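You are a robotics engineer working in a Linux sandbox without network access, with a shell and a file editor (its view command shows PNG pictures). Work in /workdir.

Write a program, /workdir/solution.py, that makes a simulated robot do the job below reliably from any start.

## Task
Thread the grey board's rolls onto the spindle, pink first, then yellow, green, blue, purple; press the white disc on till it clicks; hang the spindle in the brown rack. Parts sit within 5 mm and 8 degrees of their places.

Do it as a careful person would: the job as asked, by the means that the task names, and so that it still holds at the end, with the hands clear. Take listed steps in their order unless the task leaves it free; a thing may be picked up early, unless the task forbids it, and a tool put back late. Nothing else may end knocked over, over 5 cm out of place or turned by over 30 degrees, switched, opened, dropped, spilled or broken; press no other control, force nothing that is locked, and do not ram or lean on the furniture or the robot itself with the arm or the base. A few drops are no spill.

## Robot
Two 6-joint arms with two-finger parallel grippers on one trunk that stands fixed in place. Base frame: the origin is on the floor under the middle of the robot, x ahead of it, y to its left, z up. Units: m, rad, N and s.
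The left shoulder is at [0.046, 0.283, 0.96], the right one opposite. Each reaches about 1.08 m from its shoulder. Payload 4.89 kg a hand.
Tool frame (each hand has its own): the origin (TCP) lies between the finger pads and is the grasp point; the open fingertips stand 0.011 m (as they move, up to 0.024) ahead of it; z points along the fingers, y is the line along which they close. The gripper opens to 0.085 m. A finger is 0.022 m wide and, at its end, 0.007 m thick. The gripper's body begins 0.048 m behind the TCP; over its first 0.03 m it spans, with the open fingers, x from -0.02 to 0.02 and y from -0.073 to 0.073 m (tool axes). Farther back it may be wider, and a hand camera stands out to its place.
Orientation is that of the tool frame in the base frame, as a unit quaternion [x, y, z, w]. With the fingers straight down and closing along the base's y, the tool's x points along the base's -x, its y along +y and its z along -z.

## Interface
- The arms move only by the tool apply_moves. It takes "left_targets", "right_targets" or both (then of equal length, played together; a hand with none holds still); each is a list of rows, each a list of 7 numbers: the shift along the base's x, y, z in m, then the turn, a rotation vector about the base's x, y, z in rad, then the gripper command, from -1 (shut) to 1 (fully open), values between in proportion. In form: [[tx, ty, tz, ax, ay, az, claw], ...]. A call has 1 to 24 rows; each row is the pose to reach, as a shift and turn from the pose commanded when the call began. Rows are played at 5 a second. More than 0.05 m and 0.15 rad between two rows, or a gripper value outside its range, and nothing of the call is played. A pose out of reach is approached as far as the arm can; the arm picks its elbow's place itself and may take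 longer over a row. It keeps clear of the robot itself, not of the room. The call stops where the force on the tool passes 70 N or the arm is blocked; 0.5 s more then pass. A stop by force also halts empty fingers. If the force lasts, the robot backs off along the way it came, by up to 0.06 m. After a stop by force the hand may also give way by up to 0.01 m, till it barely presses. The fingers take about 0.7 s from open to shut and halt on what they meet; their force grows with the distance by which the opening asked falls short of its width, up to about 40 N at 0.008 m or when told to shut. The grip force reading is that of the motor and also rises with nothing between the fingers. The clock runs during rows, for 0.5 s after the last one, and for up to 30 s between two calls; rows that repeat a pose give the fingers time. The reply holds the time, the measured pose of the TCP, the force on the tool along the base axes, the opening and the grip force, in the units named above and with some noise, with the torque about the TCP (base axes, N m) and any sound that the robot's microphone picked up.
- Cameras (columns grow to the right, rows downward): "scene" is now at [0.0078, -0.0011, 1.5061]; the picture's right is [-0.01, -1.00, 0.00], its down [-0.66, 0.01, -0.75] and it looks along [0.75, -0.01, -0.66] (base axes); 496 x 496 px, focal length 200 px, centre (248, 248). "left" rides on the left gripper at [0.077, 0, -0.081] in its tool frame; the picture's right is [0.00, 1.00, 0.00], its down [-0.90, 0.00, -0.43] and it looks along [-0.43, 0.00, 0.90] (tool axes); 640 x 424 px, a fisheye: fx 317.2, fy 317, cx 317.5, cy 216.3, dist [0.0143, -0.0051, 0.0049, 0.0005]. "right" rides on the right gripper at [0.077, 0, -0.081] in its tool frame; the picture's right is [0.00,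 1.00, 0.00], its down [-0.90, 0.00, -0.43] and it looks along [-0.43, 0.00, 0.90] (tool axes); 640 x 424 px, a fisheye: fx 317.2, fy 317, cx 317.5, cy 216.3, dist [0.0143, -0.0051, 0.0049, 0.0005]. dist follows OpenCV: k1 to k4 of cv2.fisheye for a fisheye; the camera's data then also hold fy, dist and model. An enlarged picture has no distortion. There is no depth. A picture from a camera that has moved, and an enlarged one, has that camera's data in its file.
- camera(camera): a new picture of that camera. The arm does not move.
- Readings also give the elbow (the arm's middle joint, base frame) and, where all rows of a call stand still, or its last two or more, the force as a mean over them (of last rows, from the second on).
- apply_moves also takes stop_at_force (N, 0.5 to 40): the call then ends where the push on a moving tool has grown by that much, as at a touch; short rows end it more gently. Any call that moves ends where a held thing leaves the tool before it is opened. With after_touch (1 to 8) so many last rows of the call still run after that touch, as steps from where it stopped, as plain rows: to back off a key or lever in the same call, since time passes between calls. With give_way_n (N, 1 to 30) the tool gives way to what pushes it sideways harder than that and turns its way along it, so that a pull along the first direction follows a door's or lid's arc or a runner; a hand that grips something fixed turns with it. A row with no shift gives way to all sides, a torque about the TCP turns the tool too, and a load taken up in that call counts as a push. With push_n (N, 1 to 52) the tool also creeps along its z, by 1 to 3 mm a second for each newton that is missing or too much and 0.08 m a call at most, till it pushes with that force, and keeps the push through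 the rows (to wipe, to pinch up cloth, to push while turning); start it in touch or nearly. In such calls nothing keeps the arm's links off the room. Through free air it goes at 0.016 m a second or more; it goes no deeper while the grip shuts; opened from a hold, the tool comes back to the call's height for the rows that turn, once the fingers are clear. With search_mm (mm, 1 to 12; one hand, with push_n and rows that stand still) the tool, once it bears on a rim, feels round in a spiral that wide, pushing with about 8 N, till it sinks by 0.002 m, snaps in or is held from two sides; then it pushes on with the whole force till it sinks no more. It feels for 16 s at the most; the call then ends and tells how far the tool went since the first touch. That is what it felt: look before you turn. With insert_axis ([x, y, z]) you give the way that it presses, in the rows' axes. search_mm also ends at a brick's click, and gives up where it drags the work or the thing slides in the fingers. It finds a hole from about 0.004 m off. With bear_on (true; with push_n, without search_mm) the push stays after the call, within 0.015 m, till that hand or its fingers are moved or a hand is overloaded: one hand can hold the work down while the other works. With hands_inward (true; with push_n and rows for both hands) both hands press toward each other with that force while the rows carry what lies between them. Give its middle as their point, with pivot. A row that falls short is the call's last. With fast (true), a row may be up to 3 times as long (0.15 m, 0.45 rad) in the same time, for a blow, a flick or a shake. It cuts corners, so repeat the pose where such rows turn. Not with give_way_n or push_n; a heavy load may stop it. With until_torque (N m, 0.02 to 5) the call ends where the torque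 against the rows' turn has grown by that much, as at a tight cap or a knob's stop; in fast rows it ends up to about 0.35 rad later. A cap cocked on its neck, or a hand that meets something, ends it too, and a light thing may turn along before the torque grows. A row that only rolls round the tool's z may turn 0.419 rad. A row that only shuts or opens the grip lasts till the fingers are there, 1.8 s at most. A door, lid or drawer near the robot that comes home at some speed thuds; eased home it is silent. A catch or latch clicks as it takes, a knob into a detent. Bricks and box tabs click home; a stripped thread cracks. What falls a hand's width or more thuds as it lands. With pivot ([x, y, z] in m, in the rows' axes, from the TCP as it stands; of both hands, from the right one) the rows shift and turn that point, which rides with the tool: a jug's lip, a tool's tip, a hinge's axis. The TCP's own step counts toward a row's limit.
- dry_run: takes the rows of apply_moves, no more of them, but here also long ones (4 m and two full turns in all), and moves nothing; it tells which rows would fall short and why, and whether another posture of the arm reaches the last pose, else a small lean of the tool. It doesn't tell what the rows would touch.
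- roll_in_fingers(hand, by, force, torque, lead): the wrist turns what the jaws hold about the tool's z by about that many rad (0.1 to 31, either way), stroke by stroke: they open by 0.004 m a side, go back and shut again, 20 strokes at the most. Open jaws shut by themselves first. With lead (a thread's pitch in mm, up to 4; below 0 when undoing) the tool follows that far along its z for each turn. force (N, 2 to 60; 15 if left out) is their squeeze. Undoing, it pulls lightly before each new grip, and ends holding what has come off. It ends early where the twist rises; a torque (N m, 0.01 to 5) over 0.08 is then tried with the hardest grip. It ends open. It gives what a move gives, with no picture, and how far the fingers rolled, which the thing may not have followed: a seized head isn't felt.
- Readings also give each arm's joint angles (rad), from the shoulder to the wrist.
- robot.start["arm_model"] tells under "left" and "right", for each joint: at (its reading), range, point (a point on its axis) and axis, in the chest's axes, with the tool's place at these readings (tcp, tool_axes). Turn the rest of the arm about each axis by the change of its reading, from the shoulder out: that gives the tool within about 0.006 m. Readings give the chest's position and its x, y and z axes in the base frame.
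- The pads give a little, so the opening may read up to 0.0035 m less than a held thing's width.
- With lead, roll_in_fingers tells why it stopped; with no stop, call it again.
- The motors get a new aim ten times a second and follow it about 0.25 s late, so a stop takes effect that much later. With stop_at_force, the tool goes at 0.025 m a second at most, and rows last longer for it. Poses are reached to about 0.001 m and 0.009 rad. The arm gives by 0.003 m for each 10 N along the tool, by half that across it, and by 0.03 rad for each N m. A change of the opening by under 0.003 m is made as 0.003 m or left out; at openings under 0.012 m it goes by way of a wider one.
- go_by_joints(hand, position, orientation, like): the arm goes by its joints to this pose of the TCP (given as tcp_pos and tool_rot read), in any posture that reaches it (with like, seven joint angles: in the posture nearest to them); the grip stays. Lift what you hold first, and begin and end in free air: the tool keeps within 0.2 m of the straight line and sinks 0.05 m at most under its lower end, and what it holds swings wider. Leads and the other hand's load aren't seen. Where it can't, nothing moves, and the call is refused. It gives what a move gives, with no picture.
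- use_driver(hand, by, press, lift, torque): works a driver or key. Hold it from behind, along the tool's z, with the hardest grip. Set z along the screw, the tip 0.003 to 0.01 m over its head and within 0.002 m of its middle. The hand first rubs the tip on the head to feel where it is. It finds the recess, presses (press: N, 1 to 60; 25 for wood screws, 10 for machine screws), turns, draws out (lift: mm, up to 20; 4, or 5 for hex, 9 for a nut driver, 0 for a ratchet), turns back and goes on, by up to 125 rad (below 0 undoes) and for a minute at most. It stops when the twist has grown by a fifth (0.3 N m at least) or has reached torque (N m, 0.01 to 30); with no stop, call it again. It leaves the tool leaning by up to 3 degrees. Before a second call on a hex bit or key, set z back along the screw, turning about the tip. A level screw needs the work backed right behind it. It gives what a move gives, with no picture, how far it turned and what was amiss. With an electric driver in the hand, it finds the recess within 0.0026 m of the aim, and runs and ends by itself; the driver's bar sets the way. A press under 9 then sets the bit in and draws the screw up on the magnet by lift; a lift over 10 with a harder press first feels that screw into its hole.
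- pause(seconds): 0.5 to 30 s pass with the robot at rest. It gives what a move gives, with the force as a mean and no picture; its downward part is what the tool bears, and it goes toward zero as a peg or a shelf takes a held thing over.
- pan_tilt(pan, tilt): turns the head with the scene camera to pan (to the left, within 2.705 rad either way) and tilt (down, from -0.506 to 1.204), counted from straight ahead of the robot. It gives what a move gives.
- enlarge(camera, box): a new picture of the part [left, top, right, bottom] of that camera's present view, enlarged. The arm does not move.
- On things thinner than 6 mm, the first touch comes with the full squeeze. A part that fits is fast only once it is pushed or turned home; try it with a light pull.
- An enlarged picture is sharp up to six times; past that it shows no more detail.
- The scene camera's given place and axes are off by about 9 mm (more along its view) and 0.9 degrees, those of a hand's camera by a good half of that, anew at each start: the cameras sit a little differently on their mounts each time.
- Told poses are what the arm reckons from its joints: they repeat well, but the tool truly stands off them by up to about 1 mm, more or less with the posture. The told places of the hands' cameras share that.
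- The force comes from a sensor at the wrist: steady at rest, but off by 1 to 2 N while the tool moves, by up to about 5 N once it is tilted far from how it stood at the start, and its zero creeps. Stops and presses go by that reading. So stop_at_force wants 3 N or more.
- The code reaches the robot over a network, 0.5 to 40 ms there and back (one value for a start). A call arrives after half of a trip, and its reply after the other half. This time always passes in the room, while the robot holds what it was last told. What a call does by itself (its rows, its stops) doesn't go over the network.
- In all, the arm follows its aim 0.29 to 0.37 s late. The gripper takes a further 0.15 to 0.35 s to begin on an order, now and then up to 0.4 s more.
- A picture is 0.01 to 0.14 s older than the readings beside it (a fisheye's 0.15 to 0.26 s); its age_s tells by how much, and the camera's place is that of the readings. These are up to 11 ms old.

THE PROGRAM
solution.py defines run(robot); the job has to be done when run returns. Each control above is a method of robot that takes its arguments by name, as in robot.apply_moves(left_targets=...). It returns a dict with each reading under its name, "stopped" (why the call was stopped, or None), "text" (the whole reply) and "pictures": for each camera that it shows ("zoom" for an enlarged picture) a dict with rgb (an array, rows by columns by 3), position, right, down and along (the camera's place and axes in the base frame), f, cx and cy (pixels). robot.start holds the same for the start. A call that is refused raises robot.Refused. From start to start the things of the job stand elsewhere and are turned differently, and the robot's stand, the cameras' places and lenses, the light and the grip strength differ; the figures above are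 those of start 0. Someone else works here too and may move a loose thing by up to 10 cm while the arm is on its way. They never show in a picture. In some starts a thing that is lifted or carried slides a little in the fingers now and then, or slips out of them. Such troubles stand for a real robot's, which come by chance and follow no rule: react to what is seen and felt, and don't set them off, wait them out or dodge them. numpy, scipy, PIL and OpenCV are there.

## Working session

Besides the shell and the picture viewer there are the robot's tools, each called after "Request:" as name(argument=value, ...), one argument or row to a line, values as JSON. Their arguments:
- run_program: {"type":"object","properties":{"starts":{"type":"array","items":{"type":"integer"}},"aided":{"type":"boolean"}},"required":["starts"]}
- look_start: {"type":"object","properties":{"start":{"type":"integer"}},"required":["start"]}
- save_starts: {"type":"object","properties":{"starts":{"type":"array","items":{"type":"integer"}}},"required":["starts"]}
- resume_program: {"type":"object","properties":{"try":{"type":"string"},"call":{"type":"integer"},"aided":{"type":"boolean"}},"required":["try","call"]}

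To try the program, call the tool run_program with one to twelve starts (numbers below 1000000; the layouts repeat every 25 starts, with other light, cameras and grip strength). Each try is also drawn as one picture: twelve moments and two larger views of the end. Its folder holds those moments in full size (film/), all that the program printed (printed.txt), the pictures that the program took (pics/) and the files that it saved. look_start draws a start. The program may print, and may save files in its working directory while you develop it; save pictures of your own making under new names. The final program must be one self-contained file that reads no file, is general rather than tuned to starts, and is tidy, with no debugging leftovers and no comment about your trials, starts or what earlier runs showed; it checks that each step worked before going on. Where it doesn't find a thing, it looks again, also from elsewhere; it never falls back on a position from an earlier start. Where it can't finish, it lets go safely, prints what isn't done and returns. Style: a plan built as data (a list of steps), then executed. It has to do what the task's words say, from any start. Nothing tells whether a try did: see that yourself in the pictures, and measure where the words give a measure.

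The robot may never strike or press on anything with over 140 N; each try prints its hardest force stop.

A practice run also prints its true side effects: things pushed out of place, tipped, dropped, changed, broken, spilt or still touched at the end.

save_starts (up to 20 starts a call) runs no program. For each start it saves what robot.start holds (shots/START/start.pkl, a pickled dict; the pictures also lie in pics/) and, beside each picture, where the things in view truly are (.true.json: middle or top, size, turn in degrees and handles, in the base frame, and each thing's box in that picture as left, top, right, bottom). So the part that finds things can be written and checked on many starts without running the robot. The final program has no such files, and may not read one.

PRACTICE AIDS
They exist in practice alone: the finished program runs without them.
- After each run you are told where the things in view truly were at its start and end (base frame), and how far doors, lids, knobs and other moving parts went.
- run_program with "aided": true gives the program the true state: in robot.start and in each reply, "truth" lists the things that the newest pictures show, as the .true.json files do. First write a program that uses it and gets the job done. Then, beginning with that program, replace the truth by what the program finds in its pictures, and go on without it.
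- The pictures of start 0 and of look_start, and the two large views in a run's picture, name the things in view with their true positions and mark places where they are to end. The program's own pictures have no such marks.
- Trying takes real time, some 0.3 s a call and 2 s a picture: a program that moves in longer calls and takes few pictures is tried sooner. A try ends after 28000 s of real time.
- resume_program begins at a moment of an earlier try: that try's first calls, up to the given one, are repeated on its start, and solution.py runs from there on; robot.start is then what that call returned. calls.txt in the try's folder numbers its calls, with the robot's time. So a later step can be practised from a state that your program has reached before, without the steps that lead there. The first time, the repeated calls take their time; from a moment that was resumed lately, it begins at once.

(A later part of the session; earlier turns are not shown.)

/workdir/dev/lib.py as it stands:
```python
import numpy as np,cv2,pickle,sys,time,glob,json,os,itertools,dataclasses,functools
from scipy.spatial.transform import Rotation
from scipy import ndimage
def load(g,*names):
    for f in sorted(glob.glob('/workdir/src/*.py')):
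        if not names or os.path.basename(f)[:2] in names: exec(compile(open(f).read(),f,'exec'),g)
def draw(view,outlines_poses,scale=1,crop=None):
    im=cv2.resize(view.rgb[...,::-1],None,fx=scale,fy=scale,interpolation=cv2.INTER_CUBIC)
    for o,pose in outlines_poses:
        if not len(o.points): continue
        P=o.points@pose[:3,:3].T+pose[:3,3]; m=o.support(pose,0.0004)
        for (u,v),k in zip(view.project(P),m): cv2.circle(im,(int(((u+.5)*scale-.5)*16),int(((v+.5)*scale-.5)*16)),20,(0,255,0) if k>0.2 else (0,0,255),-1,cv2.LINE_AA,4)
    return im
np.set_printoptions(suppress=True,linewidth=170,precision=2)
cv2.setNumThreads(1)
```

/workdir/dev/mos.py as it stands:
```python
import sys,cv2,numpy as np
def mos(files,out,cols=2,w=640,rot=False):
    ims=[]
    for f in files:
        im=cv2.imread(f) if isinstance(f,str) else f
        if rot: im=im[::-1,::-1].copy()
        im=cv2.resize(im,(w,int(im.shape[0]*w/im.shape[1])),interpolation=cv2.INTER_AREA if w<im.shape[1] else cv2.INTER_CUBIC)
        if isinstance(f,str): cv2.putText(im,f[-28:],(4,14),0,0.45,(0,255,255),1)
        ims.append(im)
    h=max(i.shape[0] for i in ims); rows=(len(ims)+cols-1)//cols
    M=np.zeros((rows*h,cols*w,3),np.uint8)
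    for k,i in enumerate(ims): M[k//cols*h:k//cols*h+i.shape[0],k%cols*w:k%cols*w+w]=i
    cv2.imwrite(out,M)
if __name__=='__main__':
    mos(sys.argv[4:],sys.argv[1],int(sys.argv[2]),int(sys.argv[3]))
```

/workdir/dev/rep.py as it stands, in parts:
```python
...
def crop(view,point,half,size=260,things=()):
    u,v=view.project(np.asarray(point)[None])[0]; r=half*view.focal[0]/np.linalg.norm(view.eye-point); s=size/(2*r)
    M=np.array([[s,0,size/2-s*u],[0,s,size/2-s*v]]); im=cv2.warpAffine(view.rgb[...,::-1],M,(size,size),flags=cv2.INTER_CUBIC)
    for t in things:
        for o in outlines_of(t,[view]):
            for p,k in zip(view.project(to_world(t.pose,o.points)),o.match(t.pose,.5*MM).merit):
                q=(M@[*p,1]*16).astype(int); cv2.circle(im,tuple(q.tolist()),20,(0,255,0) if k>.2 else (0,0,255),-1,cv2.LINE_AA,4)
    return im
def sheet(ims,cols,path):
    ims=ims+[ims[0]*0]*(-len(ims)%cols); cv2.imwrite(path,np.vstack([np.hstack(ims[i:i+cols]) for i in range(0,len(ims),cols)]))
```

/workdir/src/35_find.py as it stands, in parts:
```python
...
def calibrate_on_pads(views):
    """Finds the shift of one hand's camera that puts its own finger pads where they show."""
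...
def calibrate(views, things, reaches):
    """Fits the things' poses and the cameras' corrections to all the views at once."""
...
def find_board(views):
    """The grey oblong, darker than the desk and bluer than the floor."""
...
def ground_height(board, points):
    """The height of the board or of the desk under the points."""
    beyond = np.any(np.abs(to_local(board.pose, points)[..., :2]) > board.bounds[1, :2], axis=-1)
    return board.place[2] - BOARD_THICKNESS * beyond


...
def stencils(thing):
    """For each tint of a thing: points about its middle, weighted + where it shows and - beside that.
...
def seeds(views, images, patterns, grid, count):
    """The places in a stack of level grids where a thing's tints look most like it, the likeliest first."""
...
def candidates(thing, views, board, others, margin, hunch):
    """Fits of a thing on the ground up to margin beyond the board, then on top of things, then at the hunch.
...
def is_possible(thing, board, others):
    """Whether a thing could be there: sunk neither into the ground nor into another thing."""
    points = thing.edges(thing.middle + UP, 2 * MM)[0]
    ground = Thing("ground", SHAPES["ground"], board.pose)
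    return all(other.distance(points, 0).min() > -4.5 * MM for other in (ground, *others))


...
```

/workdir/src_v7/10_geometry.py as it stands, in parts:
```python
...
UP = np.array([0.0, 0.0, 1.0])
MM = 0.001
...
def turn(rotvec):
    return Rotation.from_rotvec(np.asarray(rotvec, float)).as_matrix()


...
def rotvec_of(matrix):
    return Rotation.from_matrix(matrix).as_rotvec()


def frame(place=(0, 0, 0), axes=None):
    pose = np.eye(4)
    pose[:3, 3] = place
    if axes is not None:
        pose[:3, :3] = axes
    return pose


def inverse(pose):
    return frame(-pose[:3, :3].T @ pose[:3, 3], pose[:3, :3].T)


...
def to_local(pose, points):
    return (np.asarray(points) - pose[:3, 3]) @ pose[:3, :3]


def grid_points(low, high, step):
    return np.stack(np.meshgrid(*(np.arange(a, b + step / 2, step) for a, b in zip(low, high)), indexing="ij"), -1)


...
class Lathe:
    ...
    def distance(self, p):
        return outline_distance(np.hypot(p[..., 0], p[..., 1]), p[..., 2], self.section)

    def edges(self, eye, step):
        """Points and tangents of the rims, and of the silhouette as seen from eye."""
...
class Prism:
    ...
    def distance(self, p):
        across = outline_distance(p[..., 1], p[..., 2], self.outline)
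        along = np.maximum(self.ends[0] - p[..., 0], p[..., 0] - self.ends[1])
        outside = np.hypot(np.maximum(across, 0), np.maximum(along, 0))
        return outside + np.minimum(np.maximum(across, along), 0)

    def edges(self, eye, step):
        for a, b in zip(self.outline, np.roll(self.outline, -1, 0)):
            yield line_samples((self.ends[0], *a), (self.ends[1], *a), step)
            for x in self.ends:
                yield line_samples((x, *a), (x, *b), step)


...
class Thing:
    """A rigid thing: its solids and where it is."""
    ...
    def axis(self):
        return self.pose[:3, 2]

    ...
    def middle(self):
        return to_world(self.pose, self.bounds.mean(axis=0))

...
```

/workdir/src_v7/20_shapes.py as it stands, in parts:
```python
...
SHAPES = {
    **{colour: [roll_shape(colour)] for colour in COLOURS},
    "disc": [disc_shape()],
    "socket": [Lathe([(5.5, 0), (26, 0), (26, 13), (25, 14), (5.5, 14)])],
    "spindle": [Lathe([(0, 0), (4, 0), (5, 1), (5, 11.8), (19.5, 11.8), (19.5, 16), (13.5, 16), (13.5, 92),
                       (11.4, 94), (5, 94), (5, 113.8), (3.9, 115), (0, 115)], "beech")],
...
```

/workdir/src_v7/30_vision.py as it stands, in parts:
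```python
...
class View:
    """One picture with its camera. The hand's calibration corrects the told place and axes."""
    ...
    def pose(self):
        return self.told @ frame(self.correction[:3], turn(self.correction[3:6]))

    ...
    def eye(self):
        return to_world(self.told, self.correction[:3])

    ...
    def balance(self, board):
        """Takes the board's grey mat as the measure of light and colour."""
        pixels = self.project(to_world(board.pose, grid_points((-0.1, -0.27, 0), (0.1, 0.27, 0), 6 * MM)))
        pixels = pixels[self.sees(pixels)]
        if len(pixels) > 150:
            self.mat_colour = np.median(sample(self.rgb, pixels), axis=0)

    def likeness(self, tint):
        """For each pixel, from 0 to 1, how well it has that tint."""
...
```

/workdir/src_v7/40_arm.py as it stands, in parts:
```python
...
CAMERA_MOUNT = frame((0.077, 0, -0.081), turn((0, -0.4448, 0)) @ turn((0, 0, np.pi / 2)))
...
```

```bash
cd /workdir; cat dev/t_x.py; cat dev/t_find.py; cat src/20_shapes.py; cat src/30_vision.py; ls runs/037_start2138/pics | head -80
```

```text
from rep import *
d='/workdir/runs/036_start1228/pics/'
def view(n,C,w):
    j=json.load(open(d+n+'.json')); j['rgb']=cv2.imread(d+n+'.png')[...,::-1].copy()
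    axes=turn(rotvec_of(np.column_stack([j['right'],j['down'],j['along']])))
    return View(j,frame(j['position'],axes)@inverse(CAMERA_MOUNT),C,w,np.full(3,100.))
C=np.array([-0.5, 5.6, 0.6, 3.3, -2.1, 6.2, 0.3])/1000; CR=np.array([-2.2, -4.8, -8.3, 2.4, -1.0, 7.6, 0.5])/1000
sp=Thing('spindle',solids('spindle',6),frame((.8249,-.0185,.7603)))
v=view('247_zoom',C,.039)

rng=np.random.default_rng(0); R=[]
for n,c,k in (('247_zoom',C,6),('298_zoom',CR,6),('225_zoom',C,5),('202_zoom',CR,4)):
  v=view(n,c,.04); s0=Thing('spindle',solids('spindle',k),sp.pose); t=best_fit(s0,[v],[])[0]
  for i in range(60):
    s=t.at(shifted(t.pose,rng.normal(size=3)*MM*[.9,.9,1.5])).turned(rng.normal(size=3)*.008*(1-UP))
    a=fit_edges(s,[v],[],STEADY,[5*MM]); b=fit_edges(s,[v],[],STEADY,[]); e=fit_edges(s,[v],[],STEADY,[2*MM])
    top=lambda x: to_world(x.pose,UP*.11)
    R.append([(h,np.linalg.norm((top(r)-top(t))[:2])*1e3) for r,h in (a,b,e,max(a,b,key=lambda x:x[1]),max(a,e,key=lambda x:x[1]))])
R=np.array(R); print((R[...,0]<SURE).sum(0),(R[...,0]<.45).sum(0),(R[...,1]>.6).sum(0),R[...,1].max(0))
# t_find.py old | run-prefixes ; env ONLY=disc,socket
from rep import *
from data import logs, short
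import rep
from multiprocessing import Pool
L=[]; _f=fit_edges
def fe(*a):
    r=_f(*a); L.append(r); return r
rep.fit_edges=fe
NAMES=("rack", "spindle", *COLOURS, "disc", "socket")
def one(f):
    t0=time.time(); C={'left':np.zeros(7),'right':np.zeros(7)}
    if f.endswith('log.pkl'):
        Lg,T=pickle.load(open(f,'rb')); T={short(n):t for n,t in T.items() if short(n)}
        V=[View(l['pic'],tool_of(l['pic'],l['pos']),C[l['hand']],l['w'],np.full(3,100.)) for l in Lg if l['tag']=='survey']
        b=None
    else:
        D=pickle.load(open(f,'rb')); V=[unpack(p,C) for p in [s for s in D['surveys'] if len(s)>=9][0]]; T=D['first']
    for h in C: calibrate_on_pads([v for v in V if v.correction is C[h]][:4])
    b=find_board(V); calibrate(V,[b],[8,8,6,6,4,4,3,3,2,2,1.5,1,1])
    for v in V: v.balance(b)
    found=[]; res={}
    for n in os.environ.get('ONLY',','.join(NAMES)).split(','):
        L.clear(); t=(search(Thing(n,SHAPES[n],np.eye(4)),V,b,found,0.15 if n=='spindle' else .06) or [[None]])[0][0]
        tr=T.get(n)
        if t is None: res[n]=[max([h for _,h in L],default=0),0,99,99,99,99]; continue
        found.append(t); h=[h for x,h in L if x is t][0]
        e=(t.middle-tr['centre'])*1000 if tr else to_local(b.pose,t.place)*1000*np.sign(b.pose[0,0])-[20.5,75.3,0]
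        res[n]=[h,max([h for x,h in L if np.linalg.norm(x.middle-t.middle)>.02],default=0),*e,np.degrees(np.arccos(abs(t.axis[2])))-(min(tr["tilt"],180-tr["tilt"]) if tr else 0)]
    return f.split('/')[-2],res,time.time()-t0
if __name__=='__main__':
    fs=[f for _,f in logs()] if sys.argv[1]=='old' else [f for a in sys.argv[1:] for f in sorted(glob.glob(f'/workdir/runs/{a}/dbg.pkl'))]
    with Pool(2) as p: R=p.map(one,fs,1)
    print('time',np.mean([r[2] for r in R]))
    for n in R[0][1]:
        A=np.array([r[1][n] for r in R]); bad=(np.abs(A[:,2:5]).max(1)>2.5)|(np.abs(A[:,5])>6); G=A[~bad] if (~bad).any() else A
        print(n,'edge',G[:,0].min().round(2),np.median(G[:,0]).round(2),'rival',G[:,1].max().round(2),'err',G[:,2:].mean(0).round(1),G[:,2:].std(0).round(1))
        for r,a in zip(np.array([r[0] for r in R])[bad],A[bad][:8]): print('    BAD',r,a)
# ---------------------------------------------------------------- the things of the job (mm)

COLOURS = ("pink", "yellow", "green", "blue", "purple")
RINGS = (*COLOURS, "disc")

TINTS = {  # hue and its spread in degrees, then the ranges of saturation and of value beside the mat's 0.4
    "pink": (354, 13, (0.24, 0.6), (0.25, 9)),
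    "yellow": (44, 7, (0.62, 9), (0.25, 9)),
    "green": (112, 24, (0.28, 9), (0.12, 9)),
    "blue": (216, 14, (0.28, 9), (0.15, 9)),
    "purple": (284, 22, (0.24, 9), (0.15, 9)),
    "beech": (33, 6, (0.36, 0.66), (0.24, 9)),
    "walnut": (25, 7, (0.28, 0.75), (0.06, 0.48)),
}

ROLL_WIDTH, ROLL_RADIUS, BARREL_RADIUS, FLANGE_RADIUS, DISC_RADIUS = 15 * MM, 21.5 * MM, 13.5 * MM, 19.5 * MM, 20 * MM
PIN_LENGTH, FLANGE_TOP, DISC_SEAT, SPINDLE_LENGTH = 11.8 * MM, 16 * MM, 94 * MM, 115 * MM
DISC_WIDTH, SOCKET_HEIGHT, HANG_HEIGHT, BOARD_THICKNESS = 9 * MM, 14 * MM, 46 * MM, 8.7 * MM


def roll_shape(colour, lift=0):
    face = (14.9, 16.55, 21.5)
    return Lathe([(r, lift) for r in face] + [(r, lift + 15) for r in reversed(face)], colour, loose=lift > 0)


def disc_shape(lift=0):
    return Lathe([(r, z + lift) for r, z in ((5.25, 0), (19.1, 0), (20, 1.1), (20, 7.9), (19.1, 9), (5.25, 9))])


HALF_UPRIGHT = [(30, 12.3), (26, 41), (17.8, 65), (9, 65), (5.7, 58.6), (5.7, 41)]
UPRIGHT = HALF_UPRIGHT + [(-y, z) for y, z in reversed(HALF_UPRIGHT)]
SHAPES = {
    **{colour: [roll_shape(colour)] for colour in COLOURS},
    "disc": [disc_shape()],
    "socket": [Lathe([(5.5, 0), (26, 0), (26, 13), (25, 14), (5.5, 14)])],
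    "spindle": [Lathe([(0, 0), (4, 0), (5, 1), (5, 11.8), (19.5, 11.8), (19.5, 16), (13.5, 16), (13.5, 92),
                       (11.4, 94), (5, 94), (5, 113.8), (3.9, 115), (0, 115)], "beech")],
    "rack": [block((-62.5, 62.5), (-36, 36), (0, 12.3), "walnut"),
             Prism(UPRIGHT, (47, 56.5), "walnut"), Prism(UPRIGHT, (-47, -56.5), "walnut")],
    "board": [block((-117.5, 117.5), (-290, 290), (-8.7, -1.3)), block((-113.5, 113.5), (-286, 286), (-1.3, 0))],
    "ground": [block((-2000, 2000), (-2000, 2000), (-100, -8.7)), block((-117.5, 117.5), (-290, 290), (-50, 0))],
}


# ---------------------------------------------------------------- pictures

class View:
    """One picture with its camera. The hand's calibration corrects the told place and axes."""

    def __init__(self, picture, tool, correction, opening, mat_colour):
        self.rgb = picture["rgb"]
        self.focal = np.array([picture["f"], picture.get("fy", picture["f"])], float)
        self.centre = np.array([picture["cx"], picture["cy"]], float)
        self.distortion = picture.get("dist")
        self.tool = tool
        self.told = self.tool @ CAMERA_MOUNT
        self.correction = correction
        self.fingers = Thing("fingers", finger_solids(opening), self.tool)
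        self.pads = Thing("pads", pad_solids(opening), self.tool @ frame(axes=turn(UP * np.pi / 2)))
        self.mat_colour = mat_colour
        self._blurred = {}
        self._open = np.ones(self.rgb.shape[:2], np.uint8)
        for solid in self.fingers.solids:
            corners = np.vstack([points for points, _ in solid.edges(None, 4 * MM)])
            self.cover(to_world(tool, corners[corners[:, 2] > -0.07]))

    @property
    def pose(self):
        return self.told @ frame(self.correction[:3], turn(self.correction[3:6]))

    @property
    def eye(self):
        return to_world(self.told, self.correction[:3])

    def _bend(self, angle):
        return 1 + sum(k * angle ** (2 * i + 2) for i, k in enumerate(self.distortion))

    def project(self, points):
        p, focal = to_local(self.pose, points), self.focal * (1 + self.correction[6])
        if self.distortion is None:
            return p[..., :2] / np.maximum(p[..., 2:], 1e-4) * focal + self.centre
        off = np.hypot(p[..., :1], p[..., 1:2]) + 1e-12
        angle = np.arctan2(off, p[..., 2:])
        return p[..., :2] / off * angle * self._bend(angle) * focal + self.centre

    def shows(self, pixels, border=3):
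        size = np.array(self.rgb.shape[1::-1])
        within = np.all((pixels > border) & (pixels < size - 1 - border), axis=-1)
        if self.distortion is not None:
            within &= np.linalg.norm(pixels - self.centre, axis=-1) < 1.05 * self.focal[0]
        return within

    def cover(self, points):
        """Marks the part of the picture that these points span as hidden."""
        cv2.fillConvexPoly(self._open, cv2.convexHull(self.project(points).astype(np.int32)), 0)

    def sees(self, pixels):
        """Which pixels lie in the picture and clear of the fingers."""
        return self.shows(pixels) & (sample(self._open, pixels) > 0)

    def unblocked(self, points, things):
        """Which points the camera sees past these things."""
        ahead = np.cumsum(np.linspace(0.7, 8, 44)) * MM
        probes = points[:, None] + unit(self.eye - points)[:, None] * ahead[:, None]
        free = np.ones(len(points), bool)
        for thing in things:
            free[free] = thing.distance(probes[free], 0).min(axis=1) > -0.15 * MM
        return free

    def tones(self, blur):
        """Brightness and two colour differences, on a scale that exposure hardly changes."""
        blur = round(2 ** (round(2 * np.log2(max(blur, 0.7))) / 2), 2)
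        if blur not in self._blurred:
            smooth = cv2.GaussianBlur(self.rgb.astype(np.float32), (0, 0), blur)
            self._blurred[blur] = cv2.transform(np.log(smooth + 25), TONE_MIX)
        return self._blurred[blur], blur

    def balance(self, board):
        """Takes the board's grey mat as the measure of light and colour."""
        pixels = self.project(to_world(board.pose, grid_points((-0.1, -0.27, 0), (0.1, 0.27, 0), 6 * MM)))
        pixels = pixels[self.sees(pixels)]
        if len(pixels) > 150:
            self.mat_colour = np.median(sample(self.rgb, pixels), axis=0)

    def likeness(self, tint):
        """For each pixel, from 0 to 1, how well it has that tint."""
        if tint == "hole":
            pits = cv2.morphologyEx(self.tones(1)[0][..., 0], cv2.MORPH_BLACKHAT, np.ones((21, 21), np.uint8))
            return np.clip(pits / 0.25 - 0.2, 0, 1)
        balanced = cv2.GaussianBlur(self.rgb, (0, 0), 0.7) * (0.4 / (self.mat_colour + 1))
        hue, saturation, value = cv2.split(cv2.cvtColor(balanced.astype(np.float32), cv2.COLOR_RGB2HSV))
        wanted, spread, *ranges = TINTS[tint]
        likeness = np.exp(-(((hue - wanted + 180) % 360 - 180) / spread) ** 4 / 2)
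        for level, (low, high) in zip((saturation, value), ranges):
            likeness *= np.clip(0.5 + np.minimum(level - low, high - level) / 0.1, 0, 1)
        return likeness


TONE_MIX = np.array([[0.33, 0.34, 0.33], [0.8, -0.8, 0], [0.4, 0.4, -0.8]], np.float32)


def sample(image, pixels):
    """The image's values at any array of pixel places."""
    pixels = np.asarray(pixels, np.float32)
    flat = pixels.reshape(-1, 2)
    flat = np.pad(flat, ((0, 256 - len(flat) % 256), (0, 0))).reshape(-1, 256, 2)
    values = cv2.remap(image, flat, None, cv2.INTER_LINEAR, borderMode=cv2.BORDER_REPLICATE)
    values = values.reshape(-1, *image.shape[2:])[:pixels.size // 2]
    return values.reshape(pixels.shape[:-1] + image.shape[2:])


# ---------------------------------------------------------------- fitting shapes to edges

FAINT_EDGE = 0.06


class Outline:
    """The edges of a thing that one view shows, kept in the thing's own frame."""

    def __init__(self, thing, view, others=()):
        self.view = view
        others = [] if thing is view.pads else [*others, view.fingers]
        self.pixel = np.linalg.norm(view.eye - thing.middle) / view.focal[0]
        points, tangents = thing.edges(view.eye, max(1.5 * MM, 4 * self.pixel), loose=False)
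        pixels, among_fingers = view.project(points), np.linalg.norm(points - view.eye, axis=1) < 0.17
        keep = view.sees(pixels) | view.shows(pixels) & among_fingers
        keep &= np.abs(np.sum(unit(points - view.eye) * tangents, axis=1)) < 0.97
        keep[keep] = view.unblocked(points[keep], [thing, *others])
        self.points = to_local(thing.pose, points[keep])
        self.tangents = tangents[keep] @ thing.pose[:3, :3]

    def trace(self, pose):
        """The edge points, their pixels, the direction across the edge, and how far a shift moves it."""
        tiny = 1e-5
        points = to_world(pose, self.points)
        pixels = self.view.project(points)
        slopes = np.stack([self.view.project(points + tiny * e) - pixels for e in np.eye(3)], -1) / tiny
        across = unit(np.einsum("nij,nj->ni", slopes, self.tangents @ pose[:3, :3].T))[:, ::-1] * [1, -1]
        return points, pixels, across, np.einsum("ni,nij->nj", across, slopes)

    def votes(self, pose, shifts, blur):
        """For each shift of the thing, how much of its outline then lies on an edge."""
        points, _, across, _ = self.trace(pose)
        image, blur = self.view.tones(blur / self.pixel)
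        pixels = self.view.project(points + shifts[:, None])
        jump = sample(image, pixels + blur * across) - sample(image, pixels - blur * across)
        contrast = np.linalg.norm(jump, axis=-1)
        return np.sum(contrast / (contrast + 2 * FAINT_EDGE), axis=1)

    def match(self, pose, reach):
        """Looks across each edge, up to reach, for the picture's own edge."""
        points, pixels, across, answer = self.trace(pose)
        span = max(reach / self.pixel, 1.5)
        image, blur = self.view.tones(min(span / 3, 4))
        count = int(np.ceil(span / (0.7 * blur)))
        offsets = np.arange(-count - 3, count + 4) * 0.7 * blur
        spots = pixels[:, None] + offsets[:, None] * across[:, None]
        along = across[:, None, ::-1] * [1, -1]
        profile = sum(sample(image, spots + k * 1.5 * blur * along) for k in (-1, 0, 1)) / 3
        contrast = np.linalg.norm(profile[:, 4:] - profile[:, :-4], axis=-1)
        before, here, after = contrast[:, :-2], contrast[:, 1:-1], contrast[:, 2:]
        strength = np.where((here >= before) & (here > after), here / (here + FAINT_EDGE), 0) ** 2
        offsets = offsets[3:-3] + 0.35 * blur * (after - before) / np.maximum(
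            2 * here - before - after, 1e-6).clip(min=np.abs(after - before))
        merit = strength * np.exp(-(offsets / span) ** 2)
        best = np.arange(len(points)), merit.argmax(axis=1)
        zoom = np.sum(across * (pixels - self.view.centre), axis=1)
        return Match(points, answer, zoom, offsets[best], merit[best], span)


@dataclass
class Match:
    points: np.ndarray
    answer: np.ndarray   # pixels across the edge for each metre that the point shifts
    zoom: np.ndarray     # the same for a change of the focal length by its own size
    miss: np.ndarray     # pixels to the picture's edge
    merit: np.ndarray    # 0 where there is no edge, 1 on a strong one
    span: float          # the reach in pixels

    def pose_rows(self, origin):
        return np.hstack([self.answer, np.cross(self.points - origin, self.answer)])

    def equations(self, rows):
        weighted = rows.T * self.merit / self.span ** 2
        return weighted @ rows, weighted @ self.miss


def outlines_of(thing, views, others=()):
    outlines = (Outline(thing, view, others) for view in views)
    return [outline for outline in outlines if len(outline.points) >= 12]


def support(thing, outlines):
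    """The share of a thing's outline that lies on edges, to within what the cameras' aim is good for."""
    reaches = [max(0.0035 * np.linalg.norm(outline.view.eye - thing.middle), 0.5 * MM) for outline in outlines]
    merits = [outline.match(thing.pose, reach).merit for outline, reach in zip(outlines, reaches)]
    return float(np.concatenate(merits).mean()) if merits else 0.0


def refine(thing, outlines, slack, reaches):
    """Moves a thing onto the edges in its views; slack is how far each of its six ways may give."""
    pose, gone = thing.pose.copy(), np.zeros(6)
    prior = 1 / np.square(slack)
    for reach in reaches:
        spin = np.append(np.zeros(3), pose[:3, 2] * thing.is_round / 1e-4)
        normal, pull = np.diag(prior) + np.outer(spin, spin), -prior * gone
        for outline in outlines:
            match = outline.match(pose, reach * MM)
            more_normal, more_pull = match.equations(match.pose_rows(pose[:3, 3]))
            normal, pull = normal + more_normal, pull + more_pull
        step = np.linalg.solve(normal, pull)
        gone += step
        pose = nudged(pose, step)
    return thing.at(pose)


000_left.json
000_left.png
000_right.json
000_right.png
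000_scene.json
000_scene.png
004_right.json
004_right.png
008_left.json
008_left.png
012_right.json
012_right.png
015_right.json
015_right.png
017_right.json
017_right.png
020_right.json
020_right.png
022_right.json
022_right.png
025_right.json
025_right.png
029_left.json
029_left.png
031_left.json
031_left.png
034_left.json
034_left.png
036_left.json
036_left.png
039_left.json
039_left.png
041_left.json
041_left.png
048_zoom.json
048_zoom.png
053_zoom.json
053_zoom.png
062_zoom.json
062_zoom.png
067_zoom.json
067_zoom.png
072_zoom.json
072_zoom.png
074_zoom.json
074_zoom.png
078_right.json
078_right.png
080_right.json
080_right.png
083_right.json
083_right.png
086_right.json
086_right.png
091_left.json
091_left.png
093_left.json
093_left.png
096_left.json
096_left.png
099_left.json
099_left.png
108_zoom.json
108_zoom.png
112_zoom.json
112_zoom.png
120_zoom.json
120_zoom.png
125_zoom.json
125_zoom.png
132_zoom.json
132_zoom.png
136_zoom.json
136_zoom.png
142_zoom.json
142_zoom.png
148_right.json
148_right.png
151_right.json
151_right.png
```

```bash
cd /workdir; P=runs/037_start2138/pics; python3 dev/mos.py /tmp/m.png 3 640 $P/012_right.png $P/015_right.png $P/017_right.png $P/020_right.png $P/022_right.png $P/025_right.png $P/029_left.png $P/034_left.png $P/041_left.png; cat dev/rep.py; cat $P/012_right.json; head -50 runs/037_start2138/calls.txt | cut -c1-150
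```

```text
from lib import *
load(globals(),'00','10','20','30','35','40','50','60')
def unpack(p, cors=None):
    pic,place,hand,c,w,mat=p
    pic={**pic,'rgb':cv2.imdecode(pic['rgb'],1)}
    c=c.copy() if cors is None else cors.setdefault(hand,c.copy())
    return View(pic,tool_of(pic,place),c,w,mat)
def tool_of(picture,place):
    if np.shape(place)==(4,4): return place
    axes = turn(rotvec_of(np.column_stack([picture["right"], picture["down"], picture["along"]])))
    return frame(place, axes @ CAMERA_MOUNT[:3, :3].T)
def solids(name,n):
    if name!='spindle' or n==1: return SHAPES[name]
    return (SHAPES['spindle']+[roll_shape(c,16+15*i) for i,c in enumerate(COLOURS)]+[disc_shape(94)])[:n]
def thing_of(t): return Thing(t[0],solids(t[0],t[1]),t[2])
def mm(v): return np.round(np.asarray(v)*1000,1).tolist()
def crop(view,point,half,size=260,things=()):
    u,v=view.project(np.asarray(point)[None])[0]; r=half*view.focal[0]/np.linalg.norm(view.eye-point); s=size/(2*r)
    M=np.array([[s,0,size/2-s*u],[0,s,size/2-s*v]]); im=cv2.warpAffine(view.rgb[...,::-1],M,(size,size),flags=cv2.INTER_CUBIC)
    for t in things:
        for o in outlines_of(t,[view]):
            for p,k in zip(view.project(to_world(t.pose,o.points)),o.match(t.pose,.5*MM).merit):
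                q=(M@[*p,1]*16).astype(int); cv2.circle(im,tuple(q.tolist()),20,(0,255,0) if k>.2 else (0,0,255),-1,cv2.LINE_AA,4)
    return im
def sheet(ims,cols,path):
    ims=ims+[ims[0]*0]*(-len(ims)%cols); cv2.imwrite(path,np.vstack([np.hstack(ims[i:i+cols]) for i in range(0,len(ims),cols)]))
{"position": [0.5717, -0.102, 1.0852], "right": [-0.4216, 0.9068, 0.0004], "down": [0.7791, 0.362, 0.5117], "along": [0.4639, 0.2161, -0.8591], "f": 317.2, "cx": 317.5, "cy": 216.3, "fy": 317.0, "dist": [0.0143, -0.0051, 0.0049, 0.0005], "model": "fisheye", "age_s": 0.198}1 3.7 s apply_moves
2 6.1 s apply_moves
3 6.2 s camera
4 10.8 s apply_moves
5 15.5 s apply_moves
6 15.5 s camera
7 21.2 s apply_moves
8 25.9 s apply_moves
9 25.9 s camera
10 28.4 s apply_moves
11 28.4 s camera
12 32.9 s apply_moves
13 32.9 s camera
14 37.6 s apply_moves
15 37.6 s camera
16 40.9 s apply_moves
17 40.9 s camera
18 45.6 s apply_moves
19 45.6 s camera
20 49.9 s apply_moves
21 54.8 s apply_moves
22 54.8 s camera
23 57.2 s apply_moves
24 57.3 s camera
25 61.8 s apply_moves
26 61.8 s camera
27 66.2 s apply_moves
28 66.3 s camera
29 69.2 s apply_moves
30 69.2 s camera
31 73.8 s apply_moves
32 73.9 s camera
33 108.3 s apply_moves
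34 113.8 s apply_moves
35 114.7 s apply_moves
36 116.1 s apply_moves
37 116.1 s enlarge
38 117.6 s apply_moves
39 122.3 s apply_moves
40 123.7 s apply_moves
41 123.8 s enlarge
42 125.2 s apply_moves
43 130.7 s apply_moves
44 132.0 s apply_moves
45 137.4 s apply_moves
46 138.7 s apply_moves
47 140.1 s apply_moves
48 140.2 s enlarge
49 141.7 s apply_moves
50 146.1 s apply_moves
```

View /tmp/m.png

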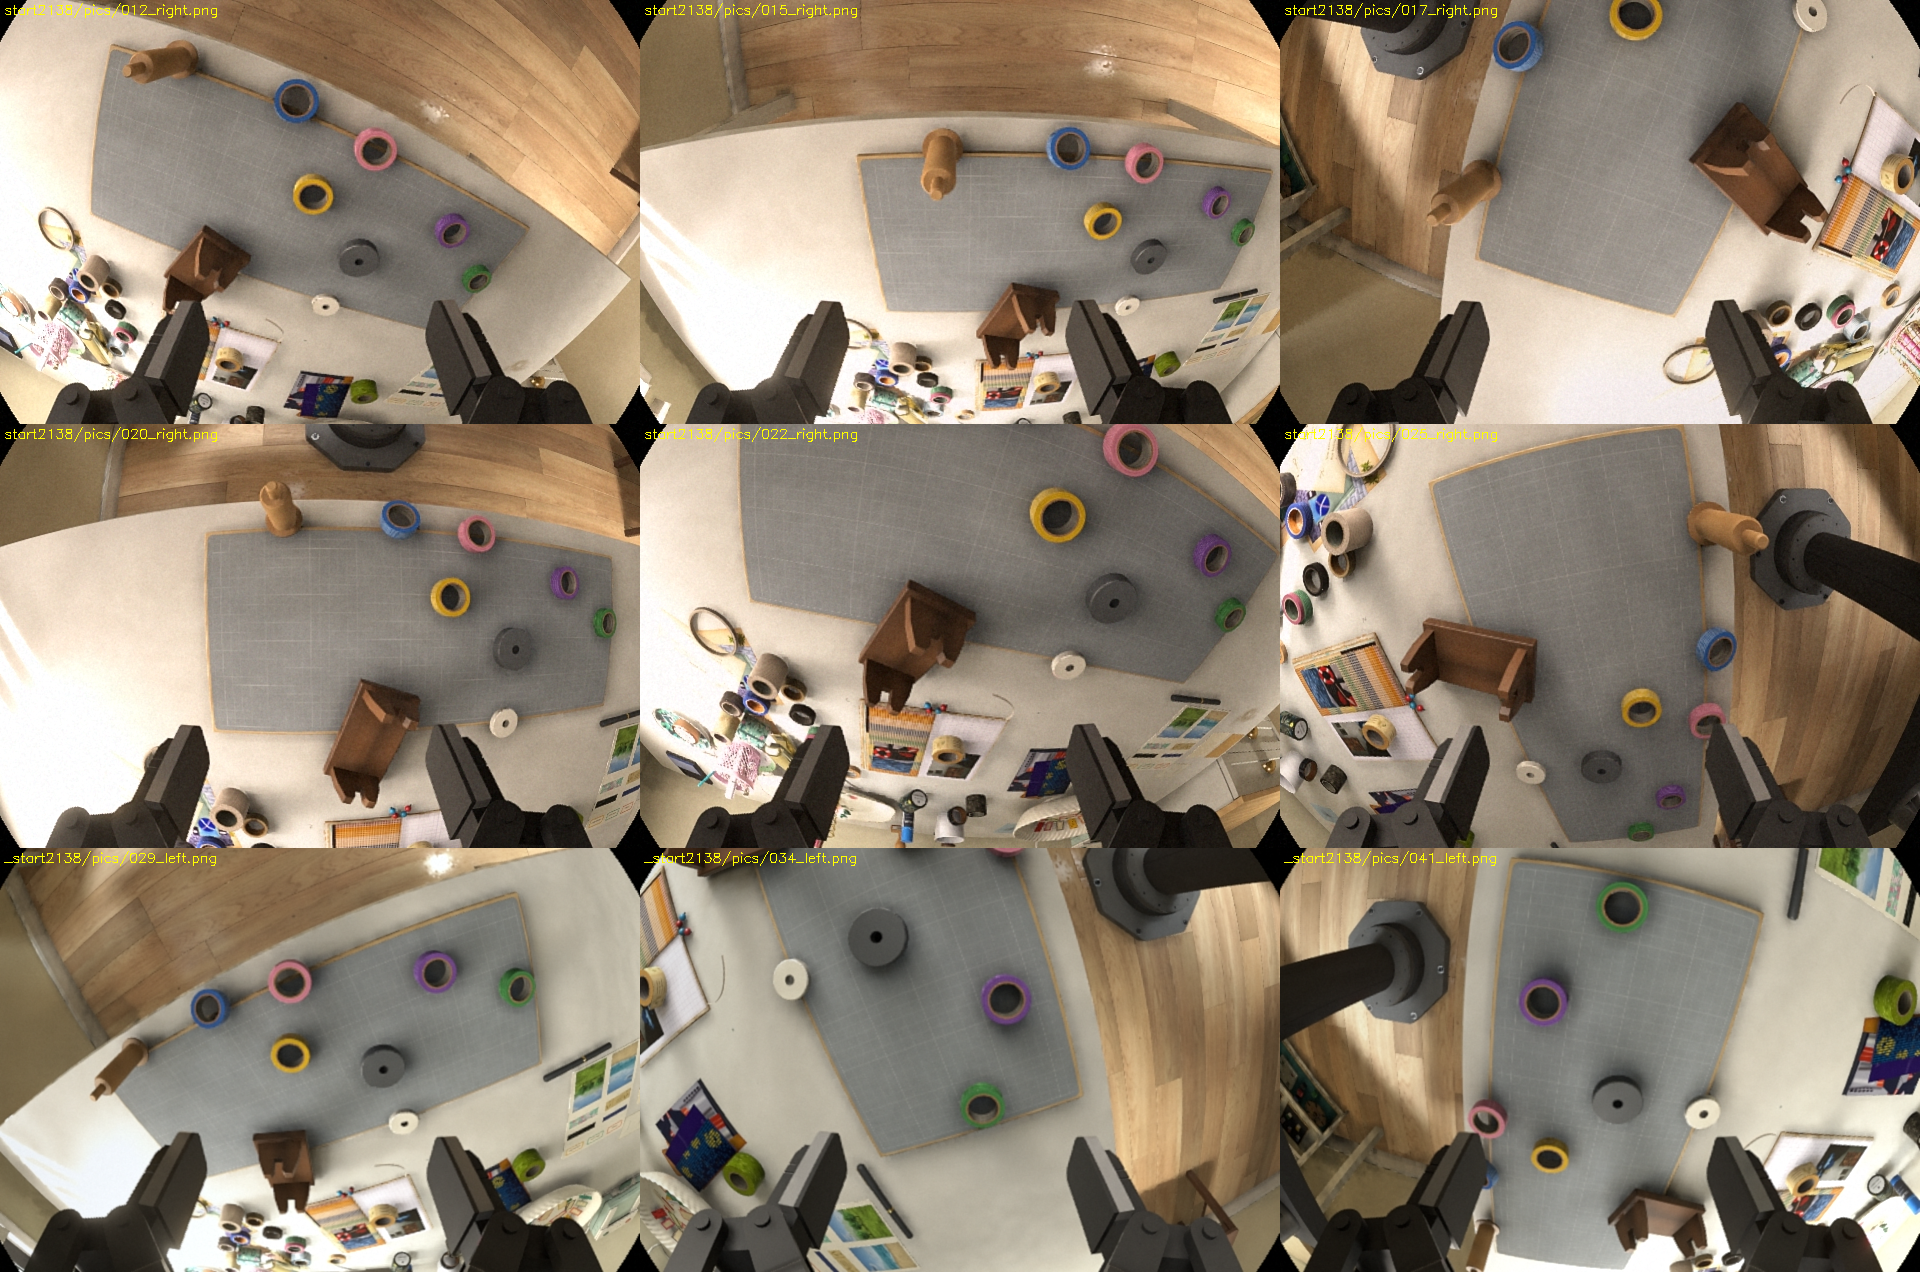

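```bash
cd /workdir/dev; export OMP_NUM_THREADS=1 OPENBLAS_NUM_THREADS=1; cat > unaided.py <<'E'
from rep import *
def survey_of(d,skip=2,n=12):
    C={'left':np.zeros(7),'right':np.zeros(7)}; V=[]
    fs=[f for f in sorted(glob.glob(d+'/pics/*.json')) if not os.path.basename(f).startswith('000') and 'true' not in f][skip:skip+n]
    for f in fs:
        j=json.load(open(f)); j['rgb']=cv2.imread(f[:-4]+'png')[...,::-1].copy(); h=f[:-5].split('_')[-1]
        if h not in C: break
        axes=turn(rotvec_of(np.column_stack([j['right'],j['down'],j['along']])))
        V.append(View(j,frame(j['position'],axes)@inverse(CAMERA_MOUNT),C[h],.085,np.full(3,100.)))
    for h in C: calibrate_on_pads([v for v in V if v.correction is C[h]][:4])
    b=find_board(V); calibrate(V,[b],[8,8,6,6,4,4,3,3,2,2,1.5,1,1])
    for v in V: v.balance(b)
    return V,b
E
cat > t_x.py <<'E'
from unaided import *
V,b=survey_of('/workdir/runs/037_start2138')
print(b.place,[v.mat_colour.round() for v in V])
thing=Thing('spindle',SHAPES['spindle'],np.eye(4))
patterns=stencils(thing); images={t:[v.likeness(t) for v in V] for t in patterns}
sheet([cv2.cvtColor((i*255).astype(np.uint8),cv2.COLOR_GRAY2BGR)[::2,::2] for i in images['beech']],4,'/tmp/m.png')
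reach = np.abs(b.pose[:3, :3]) @ (b.bounds[1] + (.06,.06, 0))
grid = grid_points(b.place - reach, b.place + reach, 2.5 * MM)[:, :, :1]
lift = 14*MM*UP
grid[..., 2] = ndimage.uniform_filter(ground_height(b, grid), 15)
print(seeds(V,images,patterns,grid+lift,10).round(3))
for fit,held,en in candidates(thing,V,b,[],.06,None): print(fit.middle.round(3),fit.axis.round(2),round(held,2),is_possible(fit,b,[]))
E
python3 t_x.py
```

```text
[ 0.75 -0.03  0.76] [array([126., 120., 112.]), array([129., 123., 114.]), array([139., 132., 123.]), array([117., 111., 104.]), array([104.,  99.,  92.]), array([101.,  95.,  88.]), array([130., 131., 125.]), array([131., 133., 126.]), array([115., 116., 111.]), array([120., 121., 115.]), array([126., 127., 121.]), array([129., 130., 124.])]
[[ 0.63 -0.23  0.77]
 [ 0.59 -0.11  0.76]
 [ 0.59  0.07  0.76]
 [ 0.59 -0.16  0.76]
 [ 0.92 -0.33  0.76]
 [ 0.59  0.11  0.76]
 [ 0.58 -0.24  0.76]
 [ 0.59  0.02  0.76]
 [ 0.59 -0.34  0.76]]
[ 0.63 -0.23  0.81] [-0.  0.  1.] 0.47 False
[ 0.61 -0.27  0.75] [-0.06  0.92  0.38] 0.18 False
[ 0.6  -0.01  0.81] [-0. -0.  1.] 0.11 True
[ 0.62 -0.06  0.74] [-0.03 -0.99  0.16] 0.21 False
[ 0.63 -0.23  0.81] [-0.  0.  1.] 0.47 False
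[ 0.61 -0.15  0.75] [-0.02  1.   -0.03] 0.24 False
[ 0.61 -0.01  0.81] [0.   0.01 1.  ] 0.12 True
[ 0.61 -0.05  0.76] [-0.01 -0.99 -0.15] 0.19 False
[ 0.6  -0.01  0.81] [-0.01 -0.01  1.  ] 0.12 True
[0.59 0.1  0.75] [0.02 1.   0.01] 0.13 False
[ 0.94 -0.36  0.76] [ 0.66 -0.51 -0.55] 0.26 False
[0.58 0.19 0.81] [0.   0.01 1.  ] 0.08 True
[0.61 0.04 0.75] [ 0.   -1.    0.03] 0.13 False
[ 0.63 -0.23  0.81] [-0.  0.  1.] 0.47 False
[ 0.64 -0.26  0.76] [ 0.19 -0.96 -0.21] 0.19 False
[ 0.63 -0.23  0.81] [-0.01 -0.    1.  ] 0.32 True
[ 0.59 -0.22  0.76] [-0.99  0.04  0.12] 0.15 False
[ 0.63 -0.23  0.81] [-0.  0.  1.] 0.47 False
[ 0.52 -0.28  0.94] [-0.26 -0.59 -0.76] 0.13 True
[ 0.59 -0.11  0.75] [ 0.02 -1.    0.05] 0.14 False
[0.59 0.12 0.75] [ 0.    1.   -0.04] 0.12 False
```

View /tmp/m.png

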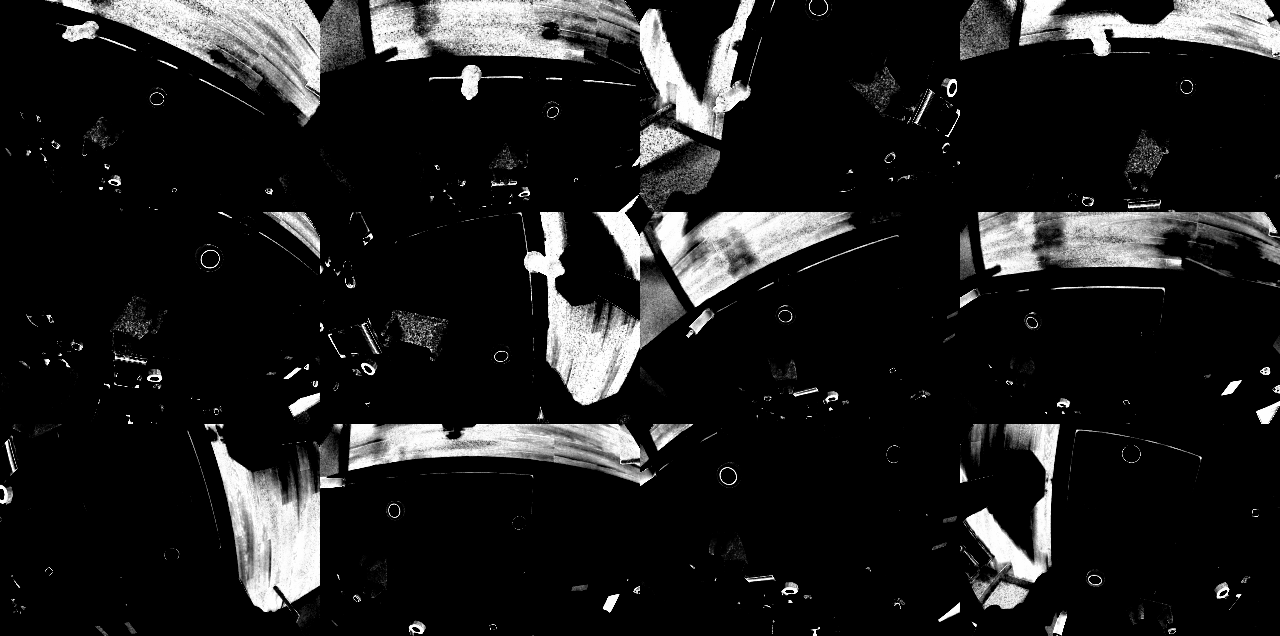

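```bash
cd /workdir/dev; export OMP_NUM_THREADS=1 OPENBLAS_NUM_THREADS=1; cat > t_x.py <<'E'
from unaided import *
V,b=survey_of('/workdir/runs/037_start2138')
print(mm(b.place),np.degrees(np.arctan2(b.pose[1,0],b.pose[0,0])))
thing=Thing('spindle',SHAPES['spindle'],np.eye(4))
fit,held,_=next(candidates(thing,V,b,[],.06,None))
print(mm(fit.middle),mm(to_local(b.pose,fit.place)),fit.axis,held)
points = fit.edges(fit.middle + UP, 2 * MM)[0]
ground = Thing("ground", SHAPES["ground"], b.pose)
d=ground.distance(points,0); print(d.min(),mm(to_local(b.pose,points[d.argmin()])))
sheet([crop(v,fit.place+.02*UP,.05,400,[fit,b]) for v in V[:6]],3,'/tmp/m.png')
E
python3 t_x.py; ls ../runs/037_start2138 ../runs/*start13 ../runs/*start113 -d; cat ../src/10_geometry.py | sed -n 70,185p
```

```text
[747.7, -25.3, 758.6] -0.9783942969338296
[629.3, -224.7, 807.2] [-114.8, -201.4, -8.9] [-0.  0.  1.] 0.467227089889164
-0.0076126312148410424 [-109.9, -202.2, -7.9]
../runs/008_start13
../runs/014_start13
../runs/035_start113
../runs/037_start2138
        t = np.clip((du * eu + dv * ev) / (eu * eu + ev * ev), 0, 1)
        nearest = np.minimum(nearest, (du - t * eu) ** 2 + (dv - t * ev) ** 2)
        if ev:
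            inside ^= ((av > v) != (bv > v)) & (du < dv * eu / ev)
    return np.where(inside, -1, 1) * np.sqrt(nearest)


def line_samples(a, b, step):
    a, b = np.asarray(a, float), np.asarray(b, float)
    count = max(1, round(np.linalg.norm(b - a) / step))
    points = a + (b - a) * ((np.arange(count) + 0.5) / count)[:, None]
    return points, np.tile(unit(b - a), (count, 1))


class Lathe:
    """A solid turned about z, from its (radius, z) outline in mm. A loose one has play on its thing."""

    def __init__(self, outline, tint=None, loose=False):
        self.outline, self.tint, self.loose = np.array(outline, float) * MM, tint, loose
        self.section = self.outline.copy()
        self.section[self.section[:, 0] == 0, 0] = -0.1
        (_, low), (radius, high) = self.outline.min(axis=0), self.outline.max(axis=0)
        self.bounds = np.array([(-radius, -radius, low), (radius, radius, high)])

    def distance(self, p):
        return outline_distance(np.hypot(p[..., 0], p[..., 1]), p[..., 2], self.section)

    def edges(self, eye, step):
        """Points and tangents of the rims, and of the silhouette as seen from eye."""
        bearing, away = np.arctan2(eye[1], eye[0]), np.hypot(eye[0], eye[1])
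        for (r, z), (next_r, next_z) in zip(self.outline, np.roll(self.outline, -1, 0)):
            if r == 0:
                continue
            a = np.linspace(0, 2 * np.pi, max(16, round(6.28 * r / step)), endpoint=False)
            yield (np.column_stack([r * np.cos(a), r * np.sin(a), np.full_like(a, z)]),
                   np.column_stack([-np.sin(a), np.cos(a), np.zeros_like(a)]))
            if r == next_r and next_z > z and away > 1.2 * r:
                for a in bearing + np.arccos(r / away) * np.array([-1, 1]):
                    x, y = r * np.cos(a), r * np.sin(a)
                    yield line_samples((x, y, z), (x, y, next_z), step)


class Prism:
    """A solid drawn along x between two ends, from its (y, z) outline in mm."""

    def __init__(self, outline, ends, tint=None):
        self.outline, self.tint, self.loose = np.array(outline, float) * MM, tint, False
        self.ends = np.array(sorted(ends), float) * MM
        self.bounds = np.column_stack([self.ends, [self.outline.min(axis=0), self.outline.max(axis=0)]])

    def distance(self, p):
        across = outline_distance(p[..., 1], p[..., 2], self.outline)
        along = np.maximum(self.ends[0] - p[..., 0], p[..., 0] - self.ends[1])
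        outside = np.hypot(np.maximum(across, 0), np.maximum(along, 0))
        return outside + np.minimum(np.maximum(across, along), 0)

    def edges(self, eye, step):
        for a, b in zip(self.outline, np.roll(self.outline, -1, 0)):
            yield line_samples((self.ends[0], *a), (self.ends[1], *a), step)
            for x in self.ends:
                yield line_samples((x, *a), (x, *b), step)


def block(x, y, z, tint=None):
    """A box from its ranges in mm."""
    return Prism([(y[0], z[0]), (y[1], z[0]), (y[1], z[1]), (y[0], z[1])], x, tint)


class Thing:
    """A rigid thing: its solids and where it is."""

    def __init__(self, name, solids, pose):
        self.name, self.solids, self.pose = name, solids, pose
        corners = np.vstack([solid.bounds for solid in solids])
        self.bounds = np.array([corners.min(axis=0), corners.max(axis=0)])
        self.is_round = all(isinstance(solid, Lathe) for solid in solids)

    @property
    def place(self):
        return self.pose[:3, 3]

    @property
    def axis(self):
        return self.pose[:3, 2]

    @property
    def middle(self):
        return to_world(self.pose, self.bounds.mean(axis=0))

    def at(self, pose):
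        return Thing(self.name, self.solids, pose)

    def flipped(self):
        """Turned end for end about its middle."""
        return self.at(self.pose @ frame(2 * self.bounds.mean(axis=0), turn((np.pi, 0, 0))))

    def turned(self, rotvec):
        """Turned about its middle."""
        return self.at(frame(self.middle, turn(rotvec)) @ frame(-self.middle) @ self.pose)

    def distance(self, points, within=np.inf):
        """Signed distance from its surface; beyond within it is only a lower bound."""
        local = to_local(self.pose, points)
        gaps = np.linalg.norm(local - np.clip(local, *self.bounds), axis=-1)
        near = gaps <= within
        if near.any():
            gaps[near] = np.min([solid.distance(local[near]) for solid in self.solids], axis=0)
        return gaps

    def edges(self, eye, step, loose=True):
        local_eye = to_local(self.pose, eye)
        found = [e for solid in self.solids if loose or not solid.loose for e in solid.edges(local_eye, step)]
        points, tangents = (np.concatenate(part) for part in zip(*found))
        return to_world(self.pose, points), tangents @ self.pose[:3, :3].T
```

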